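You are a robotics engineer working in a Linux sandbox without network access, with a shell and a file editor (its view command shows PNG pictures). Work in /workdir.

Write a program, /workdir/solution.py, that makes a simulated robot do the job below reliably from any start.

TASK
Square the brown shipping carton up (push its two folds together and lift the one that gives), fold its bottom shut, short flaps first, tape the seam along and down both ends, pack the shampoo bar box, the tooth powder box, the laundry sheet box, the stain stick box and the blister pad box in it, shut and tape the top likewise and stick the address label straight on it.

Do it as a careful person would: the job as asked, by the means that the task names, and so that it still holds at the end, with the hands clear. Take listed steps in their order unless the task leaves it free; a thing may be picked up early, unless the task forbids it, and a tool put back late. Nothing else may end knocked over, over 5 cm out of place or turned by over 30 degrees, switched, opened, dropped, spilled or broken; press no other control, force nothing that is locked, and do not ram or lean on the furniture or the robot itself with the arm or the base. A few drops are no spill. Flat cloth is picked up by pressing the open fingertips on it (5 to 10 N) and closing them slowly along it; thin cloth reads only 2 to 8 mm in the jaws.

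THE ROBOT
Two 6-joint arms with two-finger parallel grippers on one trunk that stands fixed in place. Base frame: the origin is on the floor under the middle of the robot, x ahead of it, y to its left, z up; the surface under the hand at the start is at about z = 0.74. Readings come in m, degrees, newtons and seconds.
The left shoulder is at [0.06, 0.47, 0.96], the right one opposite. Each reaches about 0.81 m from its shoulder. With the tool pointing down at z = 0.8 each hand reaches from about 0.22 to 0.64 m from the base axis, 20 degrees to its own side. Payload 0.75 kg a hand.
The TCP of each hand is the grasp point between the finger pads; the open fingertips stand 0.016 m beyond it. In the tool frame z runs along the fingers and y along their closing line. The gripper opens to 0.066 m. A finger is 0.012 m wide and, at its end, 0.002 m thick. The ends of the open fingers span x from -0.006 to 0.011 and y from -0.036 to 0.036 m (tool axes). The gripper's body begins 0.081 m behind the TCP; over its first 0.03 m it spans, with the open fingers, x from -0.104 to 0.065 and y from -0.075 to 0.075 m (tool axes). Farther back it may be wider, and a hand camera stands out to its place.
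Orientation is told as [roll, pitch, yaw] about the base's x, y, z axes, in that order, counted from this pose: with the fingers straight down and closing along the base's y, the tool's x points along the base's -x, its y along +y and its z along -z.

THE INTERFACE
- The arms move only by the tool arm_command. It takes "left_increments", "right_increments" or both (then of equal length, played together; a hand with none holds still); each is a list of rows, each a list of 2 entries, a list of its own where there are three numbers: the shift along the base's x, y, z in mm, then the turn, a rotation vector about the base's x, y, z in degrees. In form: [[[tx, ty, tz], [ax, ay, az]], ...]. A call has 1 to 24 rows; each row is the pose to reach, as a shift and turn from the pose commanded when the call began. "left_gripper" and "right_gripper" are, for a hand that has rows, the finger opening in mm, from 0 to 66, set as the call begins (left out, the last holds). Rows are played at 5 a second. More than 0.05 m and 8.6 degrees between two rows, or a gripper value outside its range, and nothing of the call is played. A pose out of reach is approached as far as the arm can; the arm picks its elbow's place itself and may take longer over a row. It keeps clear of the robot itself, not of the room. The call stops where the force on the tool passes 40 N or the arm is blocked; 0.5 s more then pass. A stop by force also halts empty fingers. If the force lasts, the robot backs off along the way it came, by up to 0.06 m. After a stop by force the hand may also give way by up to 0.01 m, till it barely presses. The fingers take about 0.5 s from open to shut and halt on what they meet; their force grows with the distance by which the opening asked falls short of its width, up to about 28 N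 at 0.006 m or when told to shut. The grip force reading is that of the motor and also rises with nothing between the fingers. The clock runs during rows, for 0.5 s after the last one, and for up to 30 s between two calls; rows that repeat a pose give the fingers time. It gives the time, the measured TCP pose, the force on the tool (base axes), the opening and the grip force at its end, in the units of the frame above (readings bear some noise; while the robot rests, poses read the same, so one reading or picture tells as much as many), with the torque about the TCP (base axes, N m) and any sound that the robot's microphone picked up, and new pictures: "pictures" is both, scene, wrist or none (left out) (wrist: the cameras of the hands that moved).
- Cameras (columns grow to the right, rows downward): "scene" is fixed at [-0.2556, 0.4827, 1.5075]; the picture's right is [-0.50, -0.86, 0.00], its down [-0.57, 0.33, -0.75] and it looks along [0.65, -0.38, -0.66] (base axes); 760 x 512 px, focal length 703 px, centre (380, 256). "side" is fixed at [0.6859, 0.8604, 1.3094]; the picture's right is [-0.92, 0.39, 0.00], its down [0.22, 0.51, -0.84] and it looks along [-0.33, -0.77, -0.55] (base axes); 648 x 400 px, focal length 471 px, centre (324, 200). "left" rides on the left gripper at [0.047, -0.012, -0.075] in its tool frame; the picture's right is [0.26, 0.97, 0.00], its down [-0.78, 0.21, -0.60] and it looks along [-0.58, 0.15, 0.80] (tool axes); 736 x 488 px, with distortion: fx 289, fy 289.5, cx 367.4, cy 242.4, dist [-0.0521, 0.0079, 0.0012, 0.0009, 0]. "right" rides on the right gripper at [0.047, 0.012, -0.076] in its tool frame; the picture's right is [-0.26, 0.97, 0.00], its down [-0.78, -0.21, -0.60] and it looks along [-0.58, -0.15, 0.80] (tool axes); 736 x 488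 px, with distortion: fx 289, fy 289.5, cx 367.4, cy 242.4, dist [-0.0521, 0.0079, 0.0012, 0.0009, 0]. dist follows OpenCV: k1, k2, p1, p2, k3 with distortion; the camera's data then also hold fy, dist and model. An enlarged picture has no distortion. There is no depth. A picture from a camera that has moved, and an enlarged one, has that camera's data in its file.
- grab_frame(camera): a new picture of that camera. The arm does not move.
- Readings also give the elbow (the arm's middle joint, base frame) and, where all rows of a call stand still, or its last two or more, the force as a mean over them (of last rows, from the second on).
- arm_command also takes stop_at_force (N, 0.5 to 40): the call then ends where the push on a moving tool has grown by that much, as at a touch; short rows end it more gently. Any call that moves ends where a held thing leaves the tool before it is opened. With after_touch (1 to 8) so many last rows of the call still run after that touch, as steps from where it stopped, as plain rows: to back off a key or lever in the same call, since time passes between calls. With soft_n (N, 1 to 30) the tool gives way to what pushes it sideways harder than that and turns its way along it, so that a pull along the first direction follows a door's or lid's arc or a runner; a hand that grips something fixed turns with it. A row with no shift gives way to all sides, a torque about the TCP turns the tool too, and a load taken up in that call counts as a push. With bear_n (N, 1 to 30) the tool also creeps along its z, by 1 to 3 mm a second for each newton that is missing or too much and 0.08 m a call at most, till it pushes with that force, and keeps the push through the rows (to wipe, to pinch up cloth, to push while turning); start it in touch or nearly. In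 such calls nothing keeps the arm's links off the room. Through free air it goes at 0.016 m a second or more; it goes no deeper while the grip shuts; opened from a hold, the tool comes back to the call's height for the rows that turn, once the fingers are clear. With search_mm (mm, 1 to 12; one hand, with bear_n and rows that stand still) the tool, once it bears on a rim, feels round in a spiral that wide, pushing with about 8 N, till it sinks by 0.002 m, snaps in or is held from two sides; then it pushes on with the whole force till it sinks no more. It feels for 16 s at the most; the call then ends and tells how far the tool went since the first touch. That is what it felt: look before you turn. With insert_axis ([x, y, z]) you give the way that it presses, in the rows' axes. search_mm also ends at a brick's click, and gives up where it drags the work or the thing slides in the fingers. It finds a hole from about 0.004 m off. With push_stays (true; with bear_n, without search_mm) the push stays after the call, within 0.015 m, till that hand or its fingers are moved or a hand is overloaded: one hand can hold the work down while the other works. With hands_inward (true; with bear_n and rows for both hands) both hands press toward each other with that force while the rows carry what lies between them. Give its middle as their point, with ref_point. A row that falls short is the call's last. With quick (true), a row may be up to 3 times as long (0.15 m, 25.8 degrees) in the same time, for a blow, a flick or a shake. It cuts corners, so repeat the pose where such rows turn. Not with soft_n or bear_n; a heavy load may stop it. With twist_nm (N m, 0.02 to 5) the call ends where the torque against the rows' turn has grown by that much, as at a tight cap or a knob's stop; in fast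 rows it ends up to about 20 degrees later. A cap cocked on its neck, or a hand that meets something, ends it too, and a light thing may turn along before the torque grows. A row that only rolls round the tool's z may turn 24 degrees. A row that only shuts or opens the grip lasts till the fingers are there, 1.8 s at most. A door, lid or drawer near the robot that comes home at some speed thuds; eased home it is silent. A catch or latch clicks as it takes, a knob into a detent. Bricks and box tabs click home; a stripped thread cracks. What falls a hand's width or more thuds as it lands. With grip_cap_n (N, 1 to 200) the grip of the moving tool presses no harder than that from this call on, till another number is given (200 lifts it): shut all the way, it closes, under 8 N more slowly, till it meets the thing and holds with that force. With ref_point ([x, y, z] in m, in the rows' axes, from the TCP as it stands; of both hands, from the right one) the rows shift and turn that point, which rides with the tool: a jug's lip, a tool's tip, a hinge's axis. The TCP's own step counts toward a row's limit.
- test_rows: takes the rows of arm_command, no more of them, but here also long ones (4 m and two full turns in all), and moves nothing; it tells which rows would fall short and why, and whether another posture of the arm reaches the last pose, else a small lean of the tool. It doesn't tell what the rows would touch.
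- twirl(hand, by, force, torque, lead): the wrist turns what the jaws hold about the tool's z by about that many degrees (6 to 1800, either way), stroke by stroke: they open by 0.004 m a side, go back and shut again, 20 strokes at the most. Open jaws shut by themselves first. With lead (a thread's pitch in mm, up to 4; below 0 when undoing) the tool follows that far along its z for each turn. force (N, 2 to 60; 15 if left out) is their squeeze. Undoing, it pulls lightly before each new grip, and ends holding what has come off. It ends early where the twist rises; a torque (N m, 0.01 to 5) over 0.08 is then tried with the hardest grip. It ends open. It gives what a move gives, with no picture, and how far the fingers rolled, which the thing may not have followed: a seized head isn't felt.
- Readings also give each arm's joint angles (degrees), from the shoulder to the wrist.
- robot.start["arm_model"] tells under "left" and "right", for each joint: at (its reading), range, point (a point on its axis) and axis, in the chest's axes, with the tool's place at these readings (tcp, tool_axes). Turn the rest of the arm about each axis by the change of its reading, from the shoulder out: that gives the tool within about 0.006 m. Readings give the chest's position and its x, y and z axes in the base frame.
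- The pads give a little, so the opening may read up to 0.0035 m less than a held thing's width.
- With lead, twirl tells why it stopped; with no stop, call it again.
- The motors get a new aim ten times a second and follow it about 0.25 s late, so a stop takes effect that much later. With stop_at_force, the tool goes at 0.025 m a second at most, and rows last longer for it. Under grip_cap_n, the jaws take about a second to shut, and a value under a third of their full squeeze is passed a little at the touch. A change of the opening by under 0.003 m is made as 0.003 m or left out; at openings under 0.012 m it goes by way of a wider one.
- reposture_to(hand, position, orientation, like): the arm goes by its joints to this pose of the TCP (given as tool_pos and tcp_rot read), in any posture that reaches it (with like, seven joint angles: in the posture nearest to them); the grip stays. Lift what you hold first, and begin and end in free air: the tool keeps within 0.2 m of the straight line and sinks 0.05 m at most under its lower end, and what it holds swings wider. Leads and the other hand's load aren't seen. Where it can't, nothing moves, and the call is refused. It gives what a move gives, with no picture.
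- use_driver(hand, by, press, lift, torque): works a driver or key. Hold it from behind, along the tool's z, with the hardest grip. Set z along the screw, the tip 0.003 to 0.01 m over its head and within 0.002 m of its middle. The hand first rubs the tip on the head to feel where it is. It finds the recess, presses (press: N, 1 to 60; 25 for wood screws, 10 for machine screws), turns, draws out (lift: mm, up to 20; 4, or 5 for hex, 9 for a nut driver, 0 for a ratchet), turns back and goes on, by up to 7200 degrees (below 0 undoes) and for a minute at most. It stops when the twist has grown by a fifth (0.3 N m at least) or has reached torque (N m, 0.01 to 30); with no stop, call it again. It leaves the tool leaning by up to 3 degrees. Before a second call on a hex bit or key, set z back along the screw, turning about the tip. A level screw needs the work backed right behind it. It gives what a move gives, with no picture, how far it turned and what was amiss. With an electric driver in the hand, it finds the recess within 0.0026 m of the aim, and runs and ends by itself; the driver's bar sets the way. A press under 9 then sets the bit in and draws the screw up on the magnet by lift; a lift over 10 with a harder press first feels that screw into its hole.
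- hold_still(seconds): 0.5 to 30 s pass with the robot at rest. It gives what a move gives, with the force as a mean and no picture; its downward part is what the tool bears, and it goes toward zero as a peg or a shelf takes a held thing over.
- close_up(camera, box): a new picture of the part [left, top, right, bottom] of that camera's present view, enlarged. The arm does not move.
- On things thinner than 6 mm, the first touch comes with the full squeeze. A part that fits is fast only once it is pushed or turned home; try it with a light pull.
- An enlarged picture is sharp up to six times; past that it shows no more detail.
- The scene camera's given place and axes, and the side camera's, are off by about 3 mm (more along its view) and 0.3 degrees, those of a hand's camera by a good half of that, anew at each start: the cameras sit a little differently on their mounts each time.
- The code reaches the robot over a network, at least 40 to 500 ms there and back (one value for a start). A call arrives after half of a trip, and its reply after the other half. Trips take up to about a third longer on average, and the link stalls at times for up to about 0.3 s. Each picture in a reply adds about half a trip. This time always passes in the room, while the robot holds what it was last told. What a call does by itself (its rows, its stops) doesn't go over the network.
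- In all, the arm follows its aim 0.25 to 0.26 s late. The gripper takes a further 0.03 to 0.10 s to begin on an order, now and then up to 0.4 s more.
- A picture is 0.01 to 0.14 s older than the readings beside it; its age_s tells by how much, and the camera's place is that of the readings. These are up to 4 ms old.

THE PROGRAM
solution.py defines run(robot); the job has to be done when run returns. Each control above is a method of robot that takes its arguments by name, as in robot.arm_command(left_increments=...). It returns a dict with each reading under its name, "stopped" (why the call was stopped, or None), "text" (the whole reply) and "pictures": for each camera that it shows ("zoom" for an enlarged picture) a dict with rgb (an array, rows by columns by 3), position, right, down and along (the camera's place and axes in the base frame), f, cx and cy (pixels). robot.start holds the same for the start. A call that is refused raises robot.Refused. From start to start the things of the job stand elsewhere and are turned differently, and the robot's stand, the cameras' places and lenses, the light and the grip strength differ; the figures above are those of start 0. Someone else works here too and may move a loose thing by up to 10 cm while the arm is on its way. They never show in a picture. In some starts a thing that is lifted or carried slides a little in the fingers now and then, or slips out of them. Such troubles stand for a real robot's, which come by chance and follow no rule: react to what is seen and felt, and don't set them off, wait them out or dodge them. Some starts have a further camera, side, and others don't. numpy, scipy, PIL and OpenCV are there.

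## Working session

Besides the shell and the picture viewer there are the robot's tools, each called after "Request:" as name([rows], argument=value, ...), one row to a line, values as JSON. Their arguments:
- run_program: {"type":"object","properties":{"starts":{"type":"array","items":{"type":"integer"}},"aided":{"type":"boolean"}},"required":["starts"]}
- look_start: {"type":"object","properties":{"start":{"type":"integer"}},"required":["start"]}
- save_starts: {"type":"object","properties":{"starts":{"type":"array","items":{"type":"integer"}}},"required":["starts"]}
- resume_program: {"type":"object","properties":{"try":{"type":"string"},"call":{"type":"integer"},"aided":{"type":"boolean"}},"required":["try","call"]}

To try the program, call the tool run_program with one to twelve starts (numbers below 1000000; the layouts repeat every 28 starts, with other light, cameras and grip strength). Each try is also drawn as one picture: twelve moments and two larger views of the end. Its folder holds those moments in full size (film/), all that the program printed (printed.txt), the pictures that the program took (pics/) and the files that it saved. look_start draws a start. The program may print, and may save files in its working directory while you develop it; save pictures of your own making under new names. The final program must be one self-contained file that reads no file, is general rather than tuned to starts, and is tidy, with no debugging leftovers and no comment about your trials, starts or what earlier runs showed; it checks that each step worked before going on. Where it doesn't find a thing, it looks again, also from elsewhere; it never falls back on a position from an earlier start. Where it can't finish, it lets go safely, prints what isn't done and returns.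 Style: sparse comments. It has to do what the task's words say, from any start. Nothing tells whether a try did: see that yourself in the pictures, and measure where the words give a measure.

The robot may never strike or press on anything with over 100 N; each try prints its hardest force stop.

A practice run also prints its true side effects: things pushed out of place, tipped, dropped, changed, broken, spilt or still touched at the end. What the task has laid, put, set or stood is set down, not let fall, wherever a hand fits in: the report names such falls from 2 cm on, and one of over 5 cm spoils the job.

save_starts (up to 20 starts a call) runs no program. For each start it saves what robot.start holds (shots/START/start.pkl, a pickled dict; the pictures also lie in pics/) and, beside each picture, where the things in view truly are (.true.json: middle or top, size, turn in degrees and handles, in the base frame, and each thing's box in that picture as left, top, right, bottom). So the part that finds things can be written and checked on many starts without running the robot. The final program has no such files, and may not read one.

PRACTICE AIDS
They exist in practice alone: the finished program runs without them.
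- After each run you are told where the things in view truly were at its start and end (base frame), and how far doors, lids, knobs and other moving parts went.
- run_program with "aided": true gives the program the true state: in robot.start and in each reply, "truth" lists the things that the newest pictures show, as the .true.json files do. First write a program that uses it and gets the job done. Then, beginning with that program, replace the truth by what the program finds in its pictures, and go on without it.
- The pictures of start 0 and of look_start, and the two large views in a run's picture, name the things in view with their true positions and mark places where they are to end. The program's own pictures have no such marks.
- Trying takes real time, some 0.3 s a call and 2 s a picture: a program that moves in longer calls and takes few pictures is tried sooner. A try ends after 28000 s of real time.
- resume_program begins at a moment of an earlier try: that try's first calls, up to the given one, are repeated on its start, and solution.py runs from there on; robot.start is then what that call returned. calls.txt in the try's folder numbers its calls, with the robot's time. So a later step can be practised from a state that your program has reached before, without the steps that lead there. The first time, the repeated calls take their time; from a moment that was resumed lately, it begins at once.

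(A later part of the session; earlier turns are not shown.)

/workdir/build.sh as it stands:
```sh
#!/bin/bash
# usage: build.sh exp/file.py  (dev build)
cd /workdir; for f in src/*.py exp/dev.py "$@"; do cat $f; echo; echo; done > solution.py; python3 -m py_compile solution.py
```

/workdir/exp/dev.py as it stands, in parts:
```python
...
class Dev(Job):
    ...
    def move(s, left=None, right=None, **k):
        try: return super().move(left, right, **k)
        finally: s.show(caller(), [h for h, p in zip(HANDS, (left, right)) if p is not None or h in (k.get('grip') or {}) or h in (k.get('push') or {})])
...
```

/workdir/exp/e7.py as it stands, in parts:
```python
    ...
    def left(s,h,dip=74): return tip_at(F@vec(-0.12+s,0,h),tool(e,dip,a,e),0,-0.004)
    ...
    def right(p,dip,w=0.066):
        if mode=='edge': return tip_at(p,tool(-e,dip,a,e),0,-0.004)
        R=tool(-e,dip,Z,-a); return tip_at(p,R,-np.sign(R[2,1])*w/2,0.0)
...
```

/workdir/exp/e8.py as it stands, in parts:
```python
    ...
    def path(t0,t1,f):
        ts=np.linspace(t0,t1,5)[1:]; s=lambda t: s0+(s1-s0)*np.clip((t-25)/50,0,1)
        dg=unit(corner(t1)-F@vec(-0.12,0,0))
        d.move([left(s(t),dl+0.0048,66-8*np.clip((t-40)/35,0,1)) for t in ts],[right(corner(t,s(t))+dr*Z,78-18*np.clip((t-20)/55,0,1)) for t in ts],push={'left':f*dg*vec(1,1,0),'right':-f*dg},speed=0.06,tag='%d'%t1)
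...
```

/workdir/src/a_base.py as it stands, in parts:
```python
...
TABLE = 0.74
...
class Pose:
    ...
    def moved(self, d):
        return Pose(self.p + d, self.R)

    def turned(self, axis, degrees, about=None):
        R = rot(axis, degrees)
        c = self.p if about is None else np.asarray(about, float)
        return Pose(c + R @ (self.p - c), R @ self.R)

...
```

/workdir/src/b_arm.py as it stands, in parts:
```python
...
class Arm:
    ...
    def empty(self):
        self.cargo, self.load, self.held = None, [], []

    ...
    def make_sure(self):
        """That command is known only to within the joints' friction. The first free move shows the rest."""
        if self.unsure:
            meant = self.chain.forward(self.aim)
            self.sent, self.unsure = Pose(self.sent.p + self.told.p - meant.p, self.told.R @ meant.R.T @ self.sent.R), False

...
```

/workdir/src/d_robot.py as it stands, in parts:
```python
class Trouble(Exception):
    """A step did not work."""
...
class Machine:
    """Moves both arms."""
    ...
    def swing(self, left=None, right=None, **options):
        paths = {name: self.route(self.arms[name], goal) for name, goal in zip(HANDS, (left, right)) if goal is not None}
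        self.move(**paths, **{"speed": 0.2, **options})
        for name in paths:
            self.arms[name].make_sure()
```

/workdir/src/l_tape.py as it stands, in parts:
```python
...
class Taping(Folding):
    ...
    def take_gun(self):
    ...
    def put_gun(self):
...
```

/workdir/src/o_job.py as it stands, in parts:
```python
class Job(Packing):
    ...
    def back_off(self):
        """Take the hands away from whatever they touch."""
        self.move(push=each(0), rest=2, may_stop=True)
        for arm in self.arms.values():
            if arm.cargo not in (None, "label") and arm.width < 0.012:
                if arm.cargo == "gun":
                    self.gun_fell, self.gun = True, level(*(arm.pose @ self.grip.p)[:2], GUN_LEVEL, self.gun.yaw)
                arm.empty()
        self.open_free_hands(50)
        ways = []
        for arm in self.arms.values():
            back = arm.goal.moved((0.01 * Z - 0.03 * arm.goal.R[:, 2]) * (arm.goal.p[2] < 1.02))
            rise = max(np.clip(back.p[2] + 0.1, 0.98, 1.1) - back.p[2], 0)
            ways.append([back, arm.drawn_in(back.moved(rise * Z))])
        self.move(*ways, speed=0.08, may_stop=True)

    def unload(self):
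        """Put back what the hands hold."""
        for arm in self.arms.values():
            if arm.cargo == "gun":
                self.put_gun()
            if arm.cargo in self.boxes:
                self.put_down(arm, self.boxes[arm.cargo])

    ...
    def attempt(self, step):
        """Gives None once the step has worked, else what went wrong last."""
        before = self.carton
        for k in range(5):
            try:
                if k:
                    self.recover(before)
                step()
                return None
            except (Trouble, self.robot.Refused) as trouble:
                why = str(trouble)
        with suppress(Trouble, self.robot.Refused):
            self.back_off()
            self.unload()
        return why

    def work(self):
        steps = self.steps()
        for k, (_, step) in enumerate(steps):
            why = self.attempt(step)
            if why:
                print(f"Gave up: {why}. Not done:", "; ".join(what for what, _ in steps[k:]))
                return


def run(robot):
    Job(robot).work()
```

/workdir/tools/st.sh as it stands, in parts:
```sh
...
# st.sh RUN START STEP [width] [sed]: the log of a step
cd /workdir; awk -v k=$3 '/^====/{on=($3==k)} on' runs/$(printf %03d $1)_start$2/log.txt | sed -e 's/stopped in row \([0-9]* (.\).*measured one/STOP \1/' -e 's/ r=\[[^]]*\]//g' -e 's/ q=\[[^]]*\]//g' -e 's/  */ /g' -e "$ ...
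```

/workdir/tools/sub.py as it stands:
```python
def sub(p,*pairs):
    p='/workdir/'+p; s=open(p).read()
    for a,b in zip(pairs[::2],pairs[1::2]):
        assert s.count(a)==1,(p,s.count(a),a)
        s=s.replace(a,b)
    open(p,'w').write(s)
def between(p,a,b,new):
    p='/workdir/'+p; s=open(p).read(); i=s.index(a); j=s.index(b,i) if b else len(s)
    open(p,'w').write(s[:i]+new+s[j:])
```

Request:
run_program(starts=[54817,249364,175041,118605], aided=true)

```text
start 54817: the program ran to its end; ended at 262 s after 173 calls; force stops 0; side effects: none; picture: runs/070_start54817/film.png
truly, at the start (base frame, m): brown shipping carton middle [0.431, 0.182, 0.742], turned -86.0 degrees; shampoo bar box middle [0.391, 0.42, 0.757], turned -93.0 degrees; brown shipping carton inside top [0.386, 0.179, 0.828], turned -86.0 degrees; tooth powder box middle [0.41, 0.576, 0.758], turned -131.0 degrees; laundry sheet box middle [0.574, 0.414, 0.755], turned -89.0 degrees; stain stick box middle [0.691, 0.47, 0.756], turned -165.0 degrees; blister pad box middle [0.696, 0.264, 0.753], turned 68.0 degrees; address label middle [0.635, -0.369, 0.815], turned -74.0 degrees; brown shipping carton back bottom flap middle [0.349, 0.006, 0.752], turned to 0.0 degrees (shut 90.0, open 0.0); brown shipping carton back wall middle [0.442, 0.012, 0.752], turned to 178.0 degrees (shut 90.0, open 0.0); brown shipping carton front bottom flap middle [0.337, 0.175, 0.742], turned to 0.0 degrees (shut 90.0, open 0.0); brown shipping carton left bottom flap middle [0.338, 0.211, 0.749], turned to 0.0 degrees (shut 90.0, open 0.0); brown shipping carton left wall middle [0.428, 0.217, 0.749], turned to 2.0 degrees (shut 90.0, open 0.0); brown shipping carton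 back top flap middle [0.536, 0.019, 0.752], turned to 0.0 degrees (shut 90.0, open 0.0); brown shipping carton left top flap middle [0.518, 0.223, 0.749], turned to 0.0 degrees (shut 90.0, open 0.0); brown shipping carton front top flap middle [0.524, 0.188, 0.742], turned to 0.0 degrees (shut 90.0, open 0.0)
truly, at the end (base frame, m): brown shipping carton middle [0.447, 0.271, 0.744], turned -99.0 degrees; shampoo bar box middle [0.394, 0.433, 0.757], turned -99.0 degrees; brown shipping carton inside top [0.403, 0.276, 0.831], turned -99.0 degrees; tooth powder box middle [0.41, 0.576, 0.758], turned -131.0 degrees; laundry sheet box middle [0.577, 0.423, 0.755], turned -93.0 degrees; stain stick box middle [0.691, 0.47, 0.756], turned -165.0 degrees; blister pad box middle [0.696, 0.264, 0.753], turned 68.0 degrees; address label middle [0.635, -0.369, 0.815], turned -74.0 degrees; red tape gun middle [0.53, -0.178, 0.769], turned 2.0 degrees; label feeder middle [0.66, -0.362, 0.777], turned -74.0 degrees; brown shipping carton right top flap middle [0.505, 0.055, 0.743], turned to 0.0 degrees (shut 90.0, open 0.0); brown shipping carton back top flap middle [0.514, 0.089, 0.751], turned to 0.0 degrees (shut 90.0, open 0.0); brown shipping carton back wall middle [0.422, 0.103, 0.751], turned to 178.0 degrees (shut 90.0, open 0.0); brown shipping carton left top flap middle [0.542, 0.292, 0.751], turned to 0.0 degrees (shut 90.0, open 0.0); brown shipping carton left wall middle [0.453, 0.306, 0.751], turned to 2.0 degrees (shut 90.0, open 0.0); brown shipping carton back bottom flap middle [0.329, 0.117, 0.751], turned to 0.0 degrees (shut 90.0, open 0.0)
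truly, parts that move: brown shipping carton back bottom flap turns from 90 (shut) to 0 (open) degrees: 0 at the start, 0 to 0 on the way, 0 at the end; brown shipping carton back wall turns from 90 (shut) to 0 (open) degrees: 178 at the start, 178 to 178 on the way, 178 at the end; brown shipping carton front bottom flap turns from 90 (shut) to 0 (open) degrees: 0 at the start, 0 to 0 on the way, -0 at the end; brown shipping carton left bottom flap turns from 90 (shut) to 0 (open) degrees: 0 at the start, 0 to 0 on the way, 0 at the end; brown shipping carton left wall turns from 90 (shut) to 0 (open) degrees: 2 at the start, 2 to 2 on the way, 2 at the end; brown shipping carton back top flap turns from 90 (shut) to 0 (open) degrees: 0 at the start, 0 to 0 on the way, 0 at the end; brown shipping carton left top flap turns from 90 (shut) to 0 (open) degrees: 0 at the start, 0 to 0 on the way, 0 at the end; brown shipping carton front top flap turns from 90 (shut) to 0 (open) degrees: 0 at the start, 0 to 0 on the way, -0 at the end
Gave up: the arms were stopped: out of reach. Not done: drop 0; drop 1; drop 2; drop 3; drop 4

start 249364: the program ran to its end; ended at 363 s after 259 calls; force stops 6, the hardest at 68 N; side effects: wj gun is still touched; picture: runs/070_start249364/film.png
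truly, at the start (base frame, m): brown shipping carton middle [0.403, 0.055, 0.742], turned -90.0 degrees; shampoo bar box middle [0.269, 0.313, 0.757], turned 33.0 degrees; brown shipping carton inside top [0.358, 0.055, 0.828], turned -90.0 degrees; tooth powder box middle [0.503, 0.239, 0.758], turned 34.0 degrees; laundry sheet box middle [0.577, 0.371, 0.755], turned -22.0 degrees; stain stick box middle [0.44, 0.406, 0.756], turned 2.0 degrees; blister pad box middle [0.603, -0.06, 0.753], turned 166.0 degrees; address label middle [0.513, -0.48, 0.815], turned -90.0 degrees; brown shipping carton back bottom flap middle [0.309, -0.115, 0.752], turned to 0.0 degrees (shut 90.0, open 0.0); brown shipping carton right bottom flap middle [0.313, -0.15, 0.745], turned to -0.0 degrees (shut 90.0, open 0.0); brown shipping carton back wall middle [0.403, -0.115, 0.752], turned to 178.0 degrees (shut 90.0, open 0.0); brown shipping carton front bottom flap middle [0.309, 0.055, 0.742], turned to 0.0 degrees (shut 90.0, open 0.0); brown shipping carton left bottom flap middle [0.313, 0.09, 0.749], turned to 0.0 degrees (shut 90.0, open 0.0); brown shipping carton right wall middle [0.403, -0.15, 0.745], turned to 2.0 degrees (shut 90.0, open 0.0); brown shipping carton left wall middle [0.403, 0.09, 0.749], turned to 2.0 degrees (shut 90.0, open 0.0); brown shipping carton left top flap middle [0.493, 0.09, 0.749], turned to 0.0 degrees (shut 90.0, open 0.0)
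truly, at the end (base frame, m): brown shipping carton middle [0.4, 0.052, 0.742], turned -90.0 degrees; shampoo bar box middle [0.269, 0.313, 0.757], turned 33.0 degrees; brown shipping carton inside top [0.356, 0.052, 0.828], turned -90.0 degrees; tooth powder box middle [0.503, 0.239, 0.758], turned 34.0 degrees; laundry sheet box middle [0.577, 0.371, 0.755], turned -22.0 degrees; stain stick box middle [0.44, 0.406, 0.756], turned 2.0 degrees; blister pad box middle [0.603, -0.06, 0.753], turned 166.0 degrees; address label middle [0.513, -0.48, 0.815], turned -90.0 degrees; red tape gun middle [0.424, -0.348, 0.773], turned 7.0 degrees; label feeder middle [0.539, -0.48, 0.777], turned -90.0 degrees; brown shipping carton right wall middle [0.401, -0.153, 0.745], turned to 2.0 degrees (shut 90.0, open 0.0); brown shipping carton right top flap middle [0.491, -0.152, 0.745], turned to 0.0 degrees (shut 90.0, open 0.0); brown shipping carton back wall middle [0.401, -0.118, 0.752], turned to 178.0 degrees (shut 90.0, open 0.0); brown shipping carton back bottom flap middle [0.307, -0.118, 0.751], turned to 0.2 degrees (shut 90.0, open 0.0); brown shipping carton back top flap middle [0.495, -0.117, 0.751], turned to 0.3 degrees (shut 90.0, open 0.0); brown shipping carton left top flap middle [0.49, 0.088, 0.749], turned to 0.1 degrees (shut 90.0, open 0.0)
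truly, parts that move: brown shipping carton back bottom flap turns from 90 (shut) to 0 (open) degrees: 0 at the start, -0.9 to 0.2 on the way, 0.2 at the end; brown shipping carton right bottom flap turns from 90 (shut) to 0 (open) degrees: -0 at the start, -0 to 0.8 on the way, 0.2 at the end; brown shipping carton back wall turns from 90 (shut) to 0 (open) degrees: 178 at the start, 178 to 178 on the way, 178 at the end; brown shipping carton front bottom flap turns from 90 (shut) to 0 (open) degrees: 0 at the start, 0 to 0.3 on the way, 0.3 at the end; brown shipping carton left bottom flap turns from 90 (shut) to 0 (open) degrees: 0 at the start, 0 to 0 on the way, 0 at the end; brown shipping carton right wall turns from 90 (shut) to 0 (open) degrees: 2 at the start, 2 to 2 on the way, 2 at the end; brown shipping carton left wall turns from 90 (shut) to 0 (open) degrees: 2 at the start, 2 to 2 on the way, 2 at the end; brown shipping carton left top flap turns from 90 (shut) to 0 (open) degrees: 0 at the start, 0 to 0.1 on the way, 0.1 at the end
Gave up: the arms were stopped: stopped in row 14 (right hand): the force on the tool passed its limit at 45 N (the readings are from after the stop); the commanded pose is now the measured one. Not done: drop 2; drop 3; drop 4

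start 175041: the program ran to its end; ended at 407 s after 259 calls; force stops 5, the hardest at 73 N; side effects: none; picture: runs/070_start175041/film.png
truly, at the start (base frame, m): brown shipping carton middle [0.395, -0.134, 0.742], turned -59.0 degrees; shampoo bar box middle [0.316, 0.051, 0.757], turned 86.0 degrees; brown shipping carton inside top [0.357, -0.157, 0.828], turned -59.0 degrees; tooth powder box middle [0.428, 0.084, 0.758], turned 149.0 degrees; laundry sheet box middle [0.46, 0.381, 0.755], turned 138.0 degrees; stain stick box middle [0.525, 0.169, 0.756], turned -19.0 degrees; blister pad box middle [0.658, -0.157, 0.753], turned -106.0 degrees; address label middle [0.679, -0.551, 0.815], turned -89.0 degrees; brown shipping carton back bottom flap middle [0.403, -0.328, 0.752], turned to 0.0 degrees (shut 90.0, open 0.0); brown shipping carton back wall middle [0.483, -0.279, 0.752], turned to 178.0 degrees (shut 90.0, open 0.0); brown shipping carton right bottom flap middle [0.425, -0.356, 0.745], turned to -0.0 degrees (shut 90.0, open 0.0); brown shipping carton front bottom flap middle [0.315, -0.183, 0.742], turned to 0.0 degrees (shut 90.0, open 0.0); brown shipping carton right wall middle [0.502, -0.309, 0.745], turned to 2.0 degrees (shut 90.0, open 0.0); brown shipping carton left bottom flap middle [0.3, -0.151, 0.749], turned to 0.0 degrees (shut 90.0, open 0.0); brown shipping carton left wall middle [0.376, -0.104, 0.749], turned to 2.0 degrees (shut 90.0, open 0.0); brown shipping carton back top flap middle [0.563, -0.23, 0.752], turned to 0.0 degrees (shut 90.0, open 0.0)
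truly, at the end (base frame, m): brown shipping carton middle [0.307, -0.083, 0.742], turned -52.0 degrees; shampoo bar box middle [0.286, 0.082, 0.757], turned 39.0 degrees; brown shipping carton inside top [0.272, -0.11, 0.828], turned -52.0 degrees; tooth powder box middle [0.428, 0.084, 0.758], turned 149.0 degrees; laundry sheet box middle [0.46, 0.381, 0.755], turned 138.0 degrees; stain stick box middle [0.525, 0.169, 0.756], turned -19.0 degrees; blister pad box middle [0.658, -0.157, 0.753], turned -106.0 degrees; address label middle [0.679, -0.551, 0.815], turned -89.0 degrees; red tape gun middle [0.452, -0.546, 0.769], turned 14.0 degrees; brown shipping carton right bottom flap middle [0.362, -0.3, 0.745], turned to -0.0 degrees (shut 90.0, open 0.0); brown shipping carton back bottom flap middle [0.337, -0.275, 0.752], turned to 0.0 degrees (shut 90.0, open 0.0); label feeder middle [0.705, -0.55, 0.777], turned -89.0 degrees; brown shipping carton right wall middle [0.433, -0.245, 0.745], turned to 2.0 degrees (shut 90.0, open 0.0); brown shipping carton back wall middle [0.411, -0.217, 0.752], turned to 178.0 degrees (shut 90.0, open 0.0); brown shipping carton right top flap middle [0.504, -0.189, 0.745], turned to -0.0 degrees (shut 90.0, open 0.0); brown shipping carton back top flap middle [0.485, -0.159, 0.752], turned to 0.0 degrees (shut 90.0, open 0.0)
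truly, parts that move: brown shipping carton back bottom flap turns from 90 (shut) to 0 (open) degrees: 0 at the start, 0 to 0 on the way, 0 at the end; brown shipping carton back wall turns from 90 (shut) to 0 (open) degrees: 178 at the start, 178 to 178 on the way, 178 at the end; brown shipping carton right bottom flap turns from 90 (shut) to 0 (open) degrees: -0 at the start, -0 to -0 on the way, -0 at the end; brown shipping carton front bottom flap turns from 90 (shut) to 0 (open) degrees: 0 at the start, 0 to 0 on the way, 0 at the end; brown shipping carton right wall turns from 90 (shut) to 0 (open) degrees: 2 at the start, 2 to 2 on the way, 2 at the end; brown shipping carton left bottom flap turns from 90 (shut) to 0 (open) degrees: 0 at the start, 0 to 0 on the way, 0 at the end; brown shipping carton left wall turns from 90 (shut) to 0 (open) degrees: 2 at the start, 2 to 2 on the way, 2 at the end; brown shipping carton back top flap turns from 90 (shut) to 0 (open) degrees: 0 at the start, 0 to 0 on the way, 0 at the end
Gave up: the arms were stopped: stopped in row 13 (right hand): the force on the tool passed its limit at 73 N (the readings are from after the stop); the commanded pose is now the measured one. Not done: drop 1; drop 2; drop 3; drop 4

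start 118605: the program ran to its end; ended at 505 s after 296 calls; force stops 5, the hardest at 50 N; side effects: none; picture: runs/070_start118605/film.png
truly, at the start (base frame, m): brown shipping carton middle [0.453, 0.155, 0.742], turned -90.0 degrees; shampoo bar box middle [0.405, 0.389, 0.757], turned 78.0 degrees; brown shipping carton inside top [0.408, 0.155, 0.828], turned -90.0 degrees; tooth powder box middle [0.633, 0.398, 0.758], turned 109.0 degrees; laundry sheet box middle [0.67, 0.177, 0.755], turned 175.0 degrees; stain stick box middle [0.621, 0.054, 0.756], turned 87.0 degrees; blister pad box middle [0.679, 0.301, 0.753], turned -1.0 degrees; address label middle [0.563, -0.38, 0.815], turned -90.0 degrees; brown shipping carton back bottom flap middle [0.359, -0.015, 0.752], turned to 0.0 degrees (shut 90.0, open 0.0); brown shipping carton right bottom flap middle [0.363, -0.05, 0.745], turned to -0.0 degrees (shut 90.0, open 0.0); brown shipping carton back wall middle [0.453, -0.015, 0.752], turned to 178.0 degrees (shut 90.0, open 0.0); brown shipping carton right wall middle [0.453, -0.05, 0.745], turned to 2.0 degrees (shut 90.0, open 0.0); brown shipping carton front bottom flap middle [0.359, 0.155, 0.742], turned to 0.0 degrees (shut 90.0, open 0.0); brown shipping carton left bottom flap middle [0.363, 0.19, 0.749], turned to 0.0 degrees (shut 90.0, open 0.0); brown shipping carton left wall middle [0.453, 0.19, 0.749], turned to 2.0 degrees (shut 90.0, open 0.0); brown shipping carton left top flap middle [0.543, 0.19, 0.749], turned to 0.0 degrees (shut 90.0, open 0.0)
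truly, at the end (base frame, m): brown shipping carton middle [0.487, 0.281, 0.742], turned -93.0 degrees; shampoo bar box middle [0.398, 0.438, 0.757], turned 87.0 degrees; brown shipping carton inside top [0.443, 0.283, 0.828], turned -93.0 degrees; tooth powder box middle [0.637, 0.429, 0.758], turned 95.0 degrees; laundry sheet box middle [0.675, 0.177, 0.755], turned 170.0 degrees; stain stick box middle [0.63, 0.056, 0.756], turned 87.0 degrees; blister pad box middle [0.685, 0.303, 0.753], turned 0.0 degrees; address label middle [0.563, -0.38, 0.815], turned -90.0 degrees; red tape gun middle [0.47, -0.241, 0.769], turned 11.0 degrees; label feeder middle [0.589, -0.38, 0.777], turned -90.0 degrees; brown shipping carton left wall middle [0.489, 0.316, 0.749], turned to 2.0 degrees (shut 90.0, open 0.0); brown shipping carton left top flap middle [0.579, 0.312, 0.749], turned to 0.0 degrees (shut 90.0, open 0.0); brown shipping carton left bottom flap middle [0.399, 0.32, 0.749], turned to 0.0 degrees (shut 90.0, open 0.0); brown shipping carton front top flap middle [0.581, 0.276, 0.742], turned to 0.2 degrees (shut 90.0, open 0.0); brown shipping carton front bottom flap middle [0.394, 0.286, 0.742], turned to 0.1 degrees (shut 90.0, open 0.0); brown shipping carton right bottom flap middle [0.388, 0.081, 0.745], turned to 0.0 degrees (shut 90.0, open 0.0)
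truly, parts that move: brown shipping carton back bottom flap turns from 90 (shut) to 0 (open) degrees: 0 at the start, 0 to 0.4 on the way, 0.3 at the end; brown shipping carton right bottom flap turns from 90 (shut) to 0 (open) degrees: -0 at the start, -0 to -0 on the way, 0 at the end; brown shipping carton back wall turns from 90 (shut) to 0 (open) degrees: 178 at the start, 178 to 178 on the way, 178 at the end; brown shipping carton right wall turns from 90 (shut) to 0 (open) degrees: 2 at the start, 2 to 2 on the way, 2 at the end; brown shipping carton front bottom flap turns from 90 (shut) to 0 (open) degrees: 0 at the start, 0 to 0.1 on the way, 0.1 at the end; brown shipping carton left bottom flap turns from 90 (shut) to 0 (open) degrees: 0 at the start, 0 to 0 on the way, 0 at the end; brown shipping carton left wall turns from 90 (shut) to 0 (open) degrees: 2 at the start, 2 to 2 on the way, 2 at the end; brown shipping carton left top flap turns from 90 (shut) to 0 (open) degrees: 0 at the start, 0 to 0 on the way, 0 at the end
Gave up: the arms were stopped: stopped in row 12 (right hand): the force on the tool passed its limit at 40 N (the readings are from after the stop); the commanded pose is now the measured one. Not done: drop 2; drop 3; drop 4
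```

```bash
cd /workdir; for s in 54817 249364 175041 118605; do echo "-- $s"; grep -h '^====\|stopped in row\|out of reach\|see find_gun\|!!!!\|topple' runs/070_start$s/log.txt | sed -e 's/stopped in row \([0-9]* (.\).*measured one/STOP \1/' -e 's/ r=\[[^]]*\]//g; s/ d=\[[^]]*\]//g; s/ F=\[[^]]*\]//g; s/ q=\[[^]]*\]//g' -e 's/# .*held=/held=/; s/# .*//; s/, / /g; s/ rt=.*//; s/  see find_gun/G/; s/ [0-9.]*s$//; s/err .*\]//' | grep -v '!!!!.*were stopped\|====.*\(learn\|survey\|recover\)' | cut -c1-110 | head -24 | tr '\n' ';'; echo; done
```

```text
-- 54817
G [519 -175 769]/6 /-0.2 ;==== [25] 2 drop 0 t=28;G [519 -175 769]/6 /-0.9 ;[40] f:7  | r [491 -200 914] w=22.8 ;==== [55] 2 drop 0 t=76;G [519 -175 769]/4 /-1.1 ;[70] f:7  | r [488 -197 906] w=23.0 ;==== [85] 2 drop 0 t=123;G [525 -177 769]/2 /-0.3 ;[100] f:7  | r [478 -183 890] w=22.9 ;==== [115] 2 drop 0 t=169;G [524 -175 769]/1 /-0.1 ;[130] f:7  | r [479 -182 890] w=23.1 ;==== [145] 2 drop 0 t=216;G [521 -171 769]/3 /-0.2 ;[160] f:7  | r [494 -200 917] w=22.6 ;
-- 249364
G [422 -337 769]/10 /-0.4 ;==== [25] 2 drop 0 t=24;G [422 -337 769]/10 /0.1 ;!!!! [42] drop 0: dropped on purpose;G [453 -242 776]/142 /-1.9 ;G [453 -242 776]/142 /-0.9 ;==== [82] 2 drop 0 t=106;==== [82] 3 drop 1 t=106;G [421 -341 769]/10 /0.9 ;!!!! [99] drop 1: dropped on purpose;==== [113] 3 drop 1 t=153;==== [113] 4 drop 2 t=153;G [419 -340 769]/10 /0.0 ;[128] f:7 STOP 14 (r | r [540 -279 962] w=22.0 ;==== [143] 4 drop 2 t=196;G [425 -339 769]/10 /0.7 ;[158] f:7 STOP 13 (r | r [538 -281 957] w=21.7 ;==== [173] 4 drop 2 t=237;G [427 -339 769]/10 /-0.0 ;[188] f:7 STOP 14 (r | r [543 -285 974] w=22.0 ;==== [203] 4 drop 2 t=280;G [430 -339 769]/10 /-0.2 ;[218] f:7 STOP 14 (r | r [544 -281 965] w=21.7 ;==== [233] 4 drop 2 t=323;
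-- 175041
G [453 -537 769]/12 /0.1 ;==== [25] 2 drop 0 t=31;G [453 -537 769]/12 /-0.7 ;[40] f:7  | r [556 -482 861] w=21.8 ;==== [55] 2 drop 0 t=83;G [433 -534 769]/14 /-0.6 ;!!!! [72] drop 0: dropped on purpose;G [503 -426 769]/76 /0.3 ;G [503 -426 769]/76 /0.3 ;==== [111] 2 drop 0 t=168;==== [111] 3 drop 1 t=168;G [439 -540 769]/11 /-0.5 ;[126] f:7 STOP 13 (r | r [559 -476 975] w=21.7 ;==== [141] 3 drop 1 t=218;G [446 -539 769]/13 /-0.2 ;[156] f:7 STOP 14 (r | r [571 -470 976] w=22.0 ;==== [171] 3 drop 1 t=265;G [446 -538 769]/14 /0.1 ;[186] f:7 STOP 13 (r | r [570 -475 975] w=22.4 ;==== [201] 3 drop 1 t=312;G [446 -539 769]/14 /0.1 ;[216] f:7 STOP 13 (r | r [571 -474 975] w=22.7 ;==== [231] 3 drop 1 t=360;G [439 -544 769]/13 /0.1 ;
-- 118605
G [466 -242 769]/10 /0.1 ;==== [25] 2 drop 0 t=33;G [466 -242 769]/10 /-0.3 ;!!!! [42] drop 0: dropped on purpose;G [458 -173 786]/145 /-0.3 ;G [458 -173 786]/145 /-0.4 ;[65] topple_gun:5  | r [459 -107 907] w=0.0 ;[66] topple_gun:6  | r [413 -173 907] w=0.0 ;G [412 -267 769]/165 /-1.6 ;==== [92] 2 drop 0 t=149;==== [92] 3 drop 1 t=149;G [466 -245 769]/11 /-0.5 ;!!!! [109] drop 1: dropped on purpose;G [447 -187 769]/97 /-1.3 ;G [447 -187 769]/97 /-1.1 ;==== [148] 3 drop 1 t=242;==== [148] 4 drop 2 t=242;G [465 -245 769]/11 /-0.2 ;[163] f:7 STOP 13 (r | r [500 -233 978] w=22.0 ;==== [178] 4 drop 2 t=294;G [468 -246 769]/10 /-0.7 ;[193] f:7 STOP 13 (r | r [501 -239 978] w=22.0 ;==== [208] 4 drop 2 t=347;G [467 -242 769]/10 /-0.2 ;
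```

```bash
cd /workdir; tail -22 runs/070_start249364/log.txt | sed -e 's/stopped in row \([0-9]* (.\).*measured one/STOP \1/' -e 's/ r=\[[^]]*\]//g; s/| l [^|]*//' -e 's/# .*held=/held=/; s/# .*//' | cut -c1-150 | tail -14; cat src/i_boxes.py
```

```text
[248] f:7 STOP 14 (r | r [544 -277 966] d=[-0.0 -0.0 -0.0] F=[0 0 17] w=21.7 q=[18 56 19 11 122 -27] 
!!!! [248] drop 2: the arms were stopped: STOP 14 (r
[249] back_off:2  | r [542 -278 976] d=[-2.8 -1.0 10.7] F=[-5 -2 28] w=21.7 q=[18 55 19 11 123 -28] 
[250] open_free_hands:3  
[251] back_off:14  | r [445 -325 1063] d=[-6.4 -5.3 -37.2] F=[4 2 -7] w=21.7 q=[16 26 56 9 122 -28] 
[252] put_gun:2  | r [475 -352 1017] d=[-4.1 -4.5 -36.1] F=[11 4 -3] w=21.7 q=[16 6 92 -1 72 5] 
[253] see_grip:3  | r [475 -352 1017] d=[-4.1 -4.5 -36.2] F=[10 3 -2] w=21.7 q=[16 6 92 -1 72 5] 
  see held [-7, 19, 79]/6/0 true [-2, 16, 79]/6/0 roller err [5, 4, 1] 0.1s
[255] put_gun:5  | r [517 -343 964] d=[4.3 -1.9 -16.3] F=[-5 -1 14] w=21.7 q=[16 14 92 -2 61 4] 
[256] put_gun:6  | r [512 -341 963] d=[-1.1 -0.2 -16.7] F=[7 2 4] w=21.7 q=[16 13 93 -3 61 5] 
[257] put_gun:8  | r [516 -338 953] d=[3.4 2.9 -10.6] F=[0 0 20] w=22.0 q=[17 14 93 -3 58 5] 
[258] put_gun:9  | r [367 -370 777] d=[1.1 -2.8 -35.0] F=[2 0 1] w=21.7 q=[18 16 134 -3 23 8] 
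[259] put_gun:11 STOP 5 (r | r [369 -370 760] d=[-0.0 -0.0 -0.0] F=[-1 1 2] w=21.7 q=[18 19 135 -3 18 8] 
end 259 362.9 914.7366485595703
ANY_GRIP = range(0, 51, 10), (0, 0.014, 0.028)
# In the order of packing: the hand's pitches and shifts on the box, the carton's end that it goes to, and its lean there.
STOWAGE = {"shampoo bar": ((23, 18), (0.012, 0.018), 1, 20), "tooth powder": ((31, 26), (0.005, 0.015), 1, -20),
           "blister pad": ((-3, -8, 2), (-0.016, -0.023), -1, 20), "stain stick": ((0, -6, 4), (-0.018, -0.028), -1, -20),
           "laundry sheet": ((14, 8, 20, 28), (0, 0.012, -0.012), 0, 0)}


def box_grip(box, pitch, shift):
    """The hand in the box's frame, leaning toward its x."""
    R, top = hand(0, 90 - pitch), box.size[2] / 2
    return Pose((-shift, 0, max(0.005 - top, top - 0.026) - (fingers(0.066) @ R.T)[:, 2].min()), R)


def jaws_for(box):
    return min(box.size[1] + 0.022, 0.066)


def best_grip(arm, box, blocks, pitches, shifts):
    """The roomiest way to take a box: the box as it will be held, and the hand in its frame."""
    best = -np.inf, None
    for pitch, shift in grid(pitches, shifts):
        grip, worth = box_grip(box, pitch, shift), -0.1 * abs(pitch - pitches[0]) - 100 * abs(shift - shifts[0])
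        for held in (box.pose, box.pose.turned(Z, 180)) if worth + 10 > best[0] else ():
            gap, margin = arm.room(held @ grip, jaws_for(box), blocks)
            score = worth + min(1000 * gap - 2, margin - 3, 10)
            if gap > 0.002 and margin > 3 and score > best[0]:
                best = score, (Block(held, box.size), grip)
    return best[1]


def footprint(box):
    return box.pose @ (grid(np.linspace(-0.5, 0.5, 5), (-0.5, 0, 0.5), [-0.4]) * box.size)


class Handling(Watching):
    """Picks boxes up and puts them aside."""

    def sighted(self, arm, name, box):
        """The box as it shows from close by."""
        views = [self.picture(arm.name)]
        seen = find_box(views, name, box) or find_box(views + self.look(box.pose.p, 0.15, ()), name, box)
        self.boxes[name] = seen or box
        if not seen or seen.size[2] != box.size[2] or np.any(np.array(seen.pose.gap(box.pose)) > (0.015, 12)):
            raise Trouble(f"the {name} box is not where it was")
        return seen

    def still_there(self, arm, name, box):
        views = [self.picture(arm.name)]
        if share_of(views, box, BARE, BROWN) > max(0.45, 3 * share_of(views, box, BOXES[name][0])):
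            raise Trouble(f"the {name} box has been moved")

    def pick(self, arm, name, box, grip):
        """Take a box after a last look at it, and lift it clear of the others."""
        blocks, grasp, jaws = self.obstacles(name), box.pose @ grip, jaws_for(box)
        backs = [grasp.moved(up * Z - back * grasp.R[:, 2]) for back, up in ((0.1, 0.01), (0.07, 0.05), (0.04, 0.08))]
        aloof = next((p for p in backs if np.all(np.array(arm.room(p, jaws, blocks)) > (0.006, 3))), backs[-1])
        arm.point = vec(0, 0, 0)
        self.swing(**{arm.name: aloof}, grip={arm.name: 66})
        self.settle(arm, within=0.0015)
        box = self.sighted(arm, name, box)
        grasp = box.pose @ grip
        self.move(**{arm.name: grasp.moved(0.005 * Z - 0.04 * grasp.R[:, 2])}, grip={arm.name: 1000 * jaws}, rest=1)
        self.settle(arm, within=0.0015)
        self.still_there(arm, name, box)
        self.move(**{arm.name: grasp}, speed=0.06)
        self.move(grip={arm.name: 0}, rest=4, grip_cap_n=9)
        if not -0.008 < arm.width - box.size[1] < 0.005:
            raise Trouble(f"the jaws missed the {name} box")
        arm.load, arm.held, arm.cargo = [(-0.7 * Z, vec(0, 0, 0))], [Block(grip.inv(), box.size)], name
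        self.move(**{arm.name: grasp.moved(0.055 * Z)})

    def set_down(self, arm, pose, jaws):
        self.move(**{arm.name: pose.moved(0.012 * Z)}, speed=0.1)
        self.settle(arm, within=0.002)
        if arm.width < 0.015:
            raise Trouble(f"the {arm.cargo} box slipped out")
        self.move(**{arm.name: pose}, speed=0.04)
        arm.empty()
        self.move(grip={arm.name: 1000 * jaws}, rest=2, grip_cap_n=200)

    def put_down(self, arm, there):
        """Set the box in the hand down on the table."""
        name, goal = arm.cargo, there.pose @ arm.held[0].pose.inv()
        self.swing(**{arm.name: goal.moved(0.055 * Z)})
        self.set_down(arm, goal, jaws_for(there))
        self.boxes[name] = there
        self.move(**{arm.name: [goal.moved(-0.04 * goal.R[:, 2]), goal.moved(0.06 * Z - 0.08 * goal.R[:, 2])]})

    def handy(self, name, box):
        """How the left hand can take a box for packing while the carton stands at the work place."""
        upright = [] if self.carton else [Block((0, 0, 0.095), (0.26, 0.19, 0.19)).at(self.place)]
        return best_grip(self.left, box, self.obstacles(name) + upright, *STOWAGE[name][:2])

    def parking(self, arm, name, box, grip, zones):
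        """A free place for a box that is handy for the left hand. The right hand passes it on by way of the flat carton."""
        blocks, shoulder, spots = self.obstacles(name), self.left.chain.shoulder, []
        relay = arm is self.right and self.flat
        taken = blocks if relay else blocks + [Block(zone.pose, zone.size - 0.01) for zone in zones]
        for spot in self.flat @ grid(np.arange(-0.15, 0.16, 0.03), (-0.06, 0, 0.06), [0.011]) if relay else grid(
                np.arange(self.edge.p[0] + 0.06, 0.67, 0.02), np.arange(-0.1, 0.68, 0.02), [TABLE]):
            for turn in (0, 25, -25, 50, -50, 90, -90):
                there = Block(level(*spot + box.size[2] / 2 * Z, heading(spot - shoulder) + turn), box.size)
                gap = min(b.distance(footprint(there)).min() for b in taken)
                if gap > 0.018 and (relay or Plan.read(self.bare, footprint(Block(there.pose, box.size + 0.03))).mean() > 0.9):
                    spots.append((min(gap, 0.05) - 0.2 * abs(norm((spot - shoulder)[:2]) - 0.42) - 0.0001 * abs(turn), there))
        for _, there in sorted(spots, key=lambda s: -s[0]):
            if np.all(np.array(arm.room(there.pose @ grip, jaws_for(box), blocks)) > (0.008, 10)):
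                if self.handy(name, there) if arm is self.left else best_grip(self.left, there, blocks, ANY_GRIP[0], [0]):
                    return there

    def pull_in(self, arm, name, far):
        """Press the farther finger's pad on a box that lies too far out, and draw it toward the shoulder."""
        box, blocks = self.boxes[name], self.obstacles(name)
        out = heading(box.pose.p - arm.chain.shoulder)
        way, options = toward(out), []
        for dip, side, near in grid((62, 56, 50, 44), (1, -1), (0, 0.005, 0.01)):
            jaws = min((box.size[2] - 0.006) / sincos(dip)[1], 0.066)
            pose = tip_at(box.pose.p + box.size[2] / 2 * Z - near * way, hand(out, dip, 90 * side), y=side * jaws / 2)
            gap, margin = np.min([arm.room(pose.moved(d), jaws, blocks) for d in (-0.005 * Z, -far * way)], 0)
            clear = box.distance(pose @ (fingers(jaws)[:6] * (1, side, 1))).min()
            options.append((min(1000 * gap, margin, 1000 * clear, 4) - 100 * near + 0.01 * dip, pose, jaws, side))
        _, pose, jaws, side = max(options, key=lambda option: option[0])
        arm.point = vec(0.0025, side * jaws / 2, 0.016)
        self.swing(**{arm.name: pose.moved(0.02 * Z - 0.08 * pose.R[:, 2])}, grip={arm.name: 66})
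        self.settle(arm, within=0.0015)
        seen = self.sighted(arm, name, box)
        pose = pose.moved(seen.pose.p - box.pose.p)
        self.move(**{arm.name: pose.moved(0.012 * Z - 0.005 * way)}, grip={arm.name: 1000 * jaws}, speed=0.1)
        self.settle(arm, within=0.0015)
        self.still_there(arm, name, seen)
        self.move(**{arm.name: pose}, push={arm.name: -6 * Z}, speed=0.03)
        self.move(**{arm.name: pose.moved(-far * way)}, speed=0.05, may_stop=True)
        self.move(**{arm.name: arm.goal.moved(0.08 * Z - 0.02 * way)}, push={arm.name: 0})
        self.boxes[name] = Block(box.pose.moved(-far * way), box.size)

    def put_aside(self, names, lanes=()):
        """Move the first of these boxes that can be taken to a better place, or else make one easier to take. Gives whether it did."""
        for arm, name in [(arm, name) for arm in self.arms.values() for name in names]:
            way = best_grip(arm, self.boxes[name], self.obstacles(name), *ANY_GRIP)
            there = way and self.parking(arm, name, *way, [*self.zones, *lanes])
            if there:
                self.pick(arm, name, *way)
                self.put_down(arm, there)
                return True
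        for name in names:
            box = self.boxes[name]
            arm = min(self.arms.values(), key=lambda arm: norm(box.pose.p - arm.chain.shoulder))
            out = (box.pose.p - arm.chain.shoulder) * (1, 1, 0)
            takeable = lambda far: best_grip(arm, Block(box.pose.moved(-far * unit(out)), box.size), [], *ANY_GRIP)
            far = next((far + 0.02 * (far > 0) for far in np.arange(0, 0.15, 0.015) if takeable(far)), 0)
            lane = Block(level(*box.pose.p - (far + 0.02) / 2 * unit(out), heading(out)), (far + 0.08, box.size[0] + 0.02, 0.1))
            others = [other for other in self.boxes if other != name and lane.distance(footprint(self.boxes[other])).min() < 0.03 * (not far)]
            if others and not lanes and self.put_aside(others, [lane]):
                return True
            if self.flat:  # The lower finger goes ahead of the box and must not push the flat carton off the table.
                far = min(far, FLAT.at(self.flat).distance(box.pose.p) + self.flat.p[0] - self.edge.p[0] - 0.115)
            if far > 0.02:
                self.pull_in(arm, name, far)
                return True
        return False

    def find_boxes(self):
        """Look for the boxes that are still on the table. Gives the names of those that don't show."""
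        if self.right.goal.p[1] > -0.25:
            self.swing(right=Pose((0.35, -0.35, 1.03), hand(0, 90)))
        views = self.past_carton(self.look(hands=()))
        for x, y in ((0.33, 0.33), (0.48, 0.24), (0.46, 0.48), (0.42, 0.1)):
            self.swing(Pose((x, y, 1.04), hand(0, 90)), grip={"left": 66}, rest=1)
            views += self.past_carton([self.picture("left")])
            found = {name: find_box(views, name, box) for name, box in self.boxes.items()}
            self.boxes.update({name: box for name, box in found.items() if box})
            if all(found.values()):
                break
        self.flat = self.flat and (find_flat(views) or self.flat)
        return [name for name, box in found.items() if not box]
```

```bash
cd /workdir; python - <<'E'
import sys; sys.path.insert(0,'tools')
from sub import *
sub('src/o_job.py','''        self.move(*ways, speed=0.08, may_stop=True)
''','''        if self.move(*ways, speed=0.08, may_stop=True):
            self.left.make_sure()
            self.right.make_sure()
''','''        with suppress(Trouble, self.robot.Refused):
            self.back_off()
            self.unload()
        return why
''','''        return why

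    def let_go(self):
        """Put back what the hands hold, or else lower it till it rests."""
        with suppress(Trouble, self.robot.Refused):
            self.back_off()
            self.unload()
        for arm in self.arms.values():
            if arm.cargo:
                self.move(**{arm.name: arm.goal.moved((TABLE + 0.03 - arm.goal.p[2]) * Z)}, speed=0.025, may_stop=True, stop_at_force=20)
                arm.empty()
        self.back_off()
''','''                print(f"Gave up: {why}. Not done:", "; ".join(what for what, _ in steps[k:]))
                return
''','''                with suppress(self.robot.Refused):
                    self.let_go()
                print(f"Gave up: {why}. Not done:", "; ".join(what for what, _ in steps[k:]))
                return
''')
E
cat > exp/drop.py <<'E'
HELP = False
plain_steps = Job.steps
def drop_steps(s):
    def flip(k):
        def f():
            if k in s.dropped: return
            s.take_gun(); home = s.gun_place
            other = home.turned(home.R[:, 0], 180).turned(Z, (0, 35, -30)[k]).moved((0, 0.01 * k, 0))
            s.gun_place = other
            try:
                s.swing(right=s.right.goal.turned(s.right.goal.R[:, 2], 180), turn=25)
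                s.put_gun()
            finally: s.gun_place = home
            s.dropped.add(k); s.gun_fell = True; s.gun = home.moved((0.05, 0.1, 0))
            raise Trouble("flipped on purpose")
        return f
    s.dropped = set()
    steps = plain_steps(s)
    return steps[:2] + [("flip %d" % k, flip(k)) for k in range(2)] + steps[2:5]
Job.steps = drop_steps
plain_feel = Machine.feel
def feel(s, *arms, **k):
    if len(arms) == 1 and 'ajar' not in s.dropped and sys._getframe(1).f_code.co_name == 'square':
        s.dropped.add('ajar'); raise Trouble('let go on purpose')
    return plain_feel(s, *arms, **k)
Machine.feel = feel
E
./build.sh exp/drop.py
```

```text
(no output)
```

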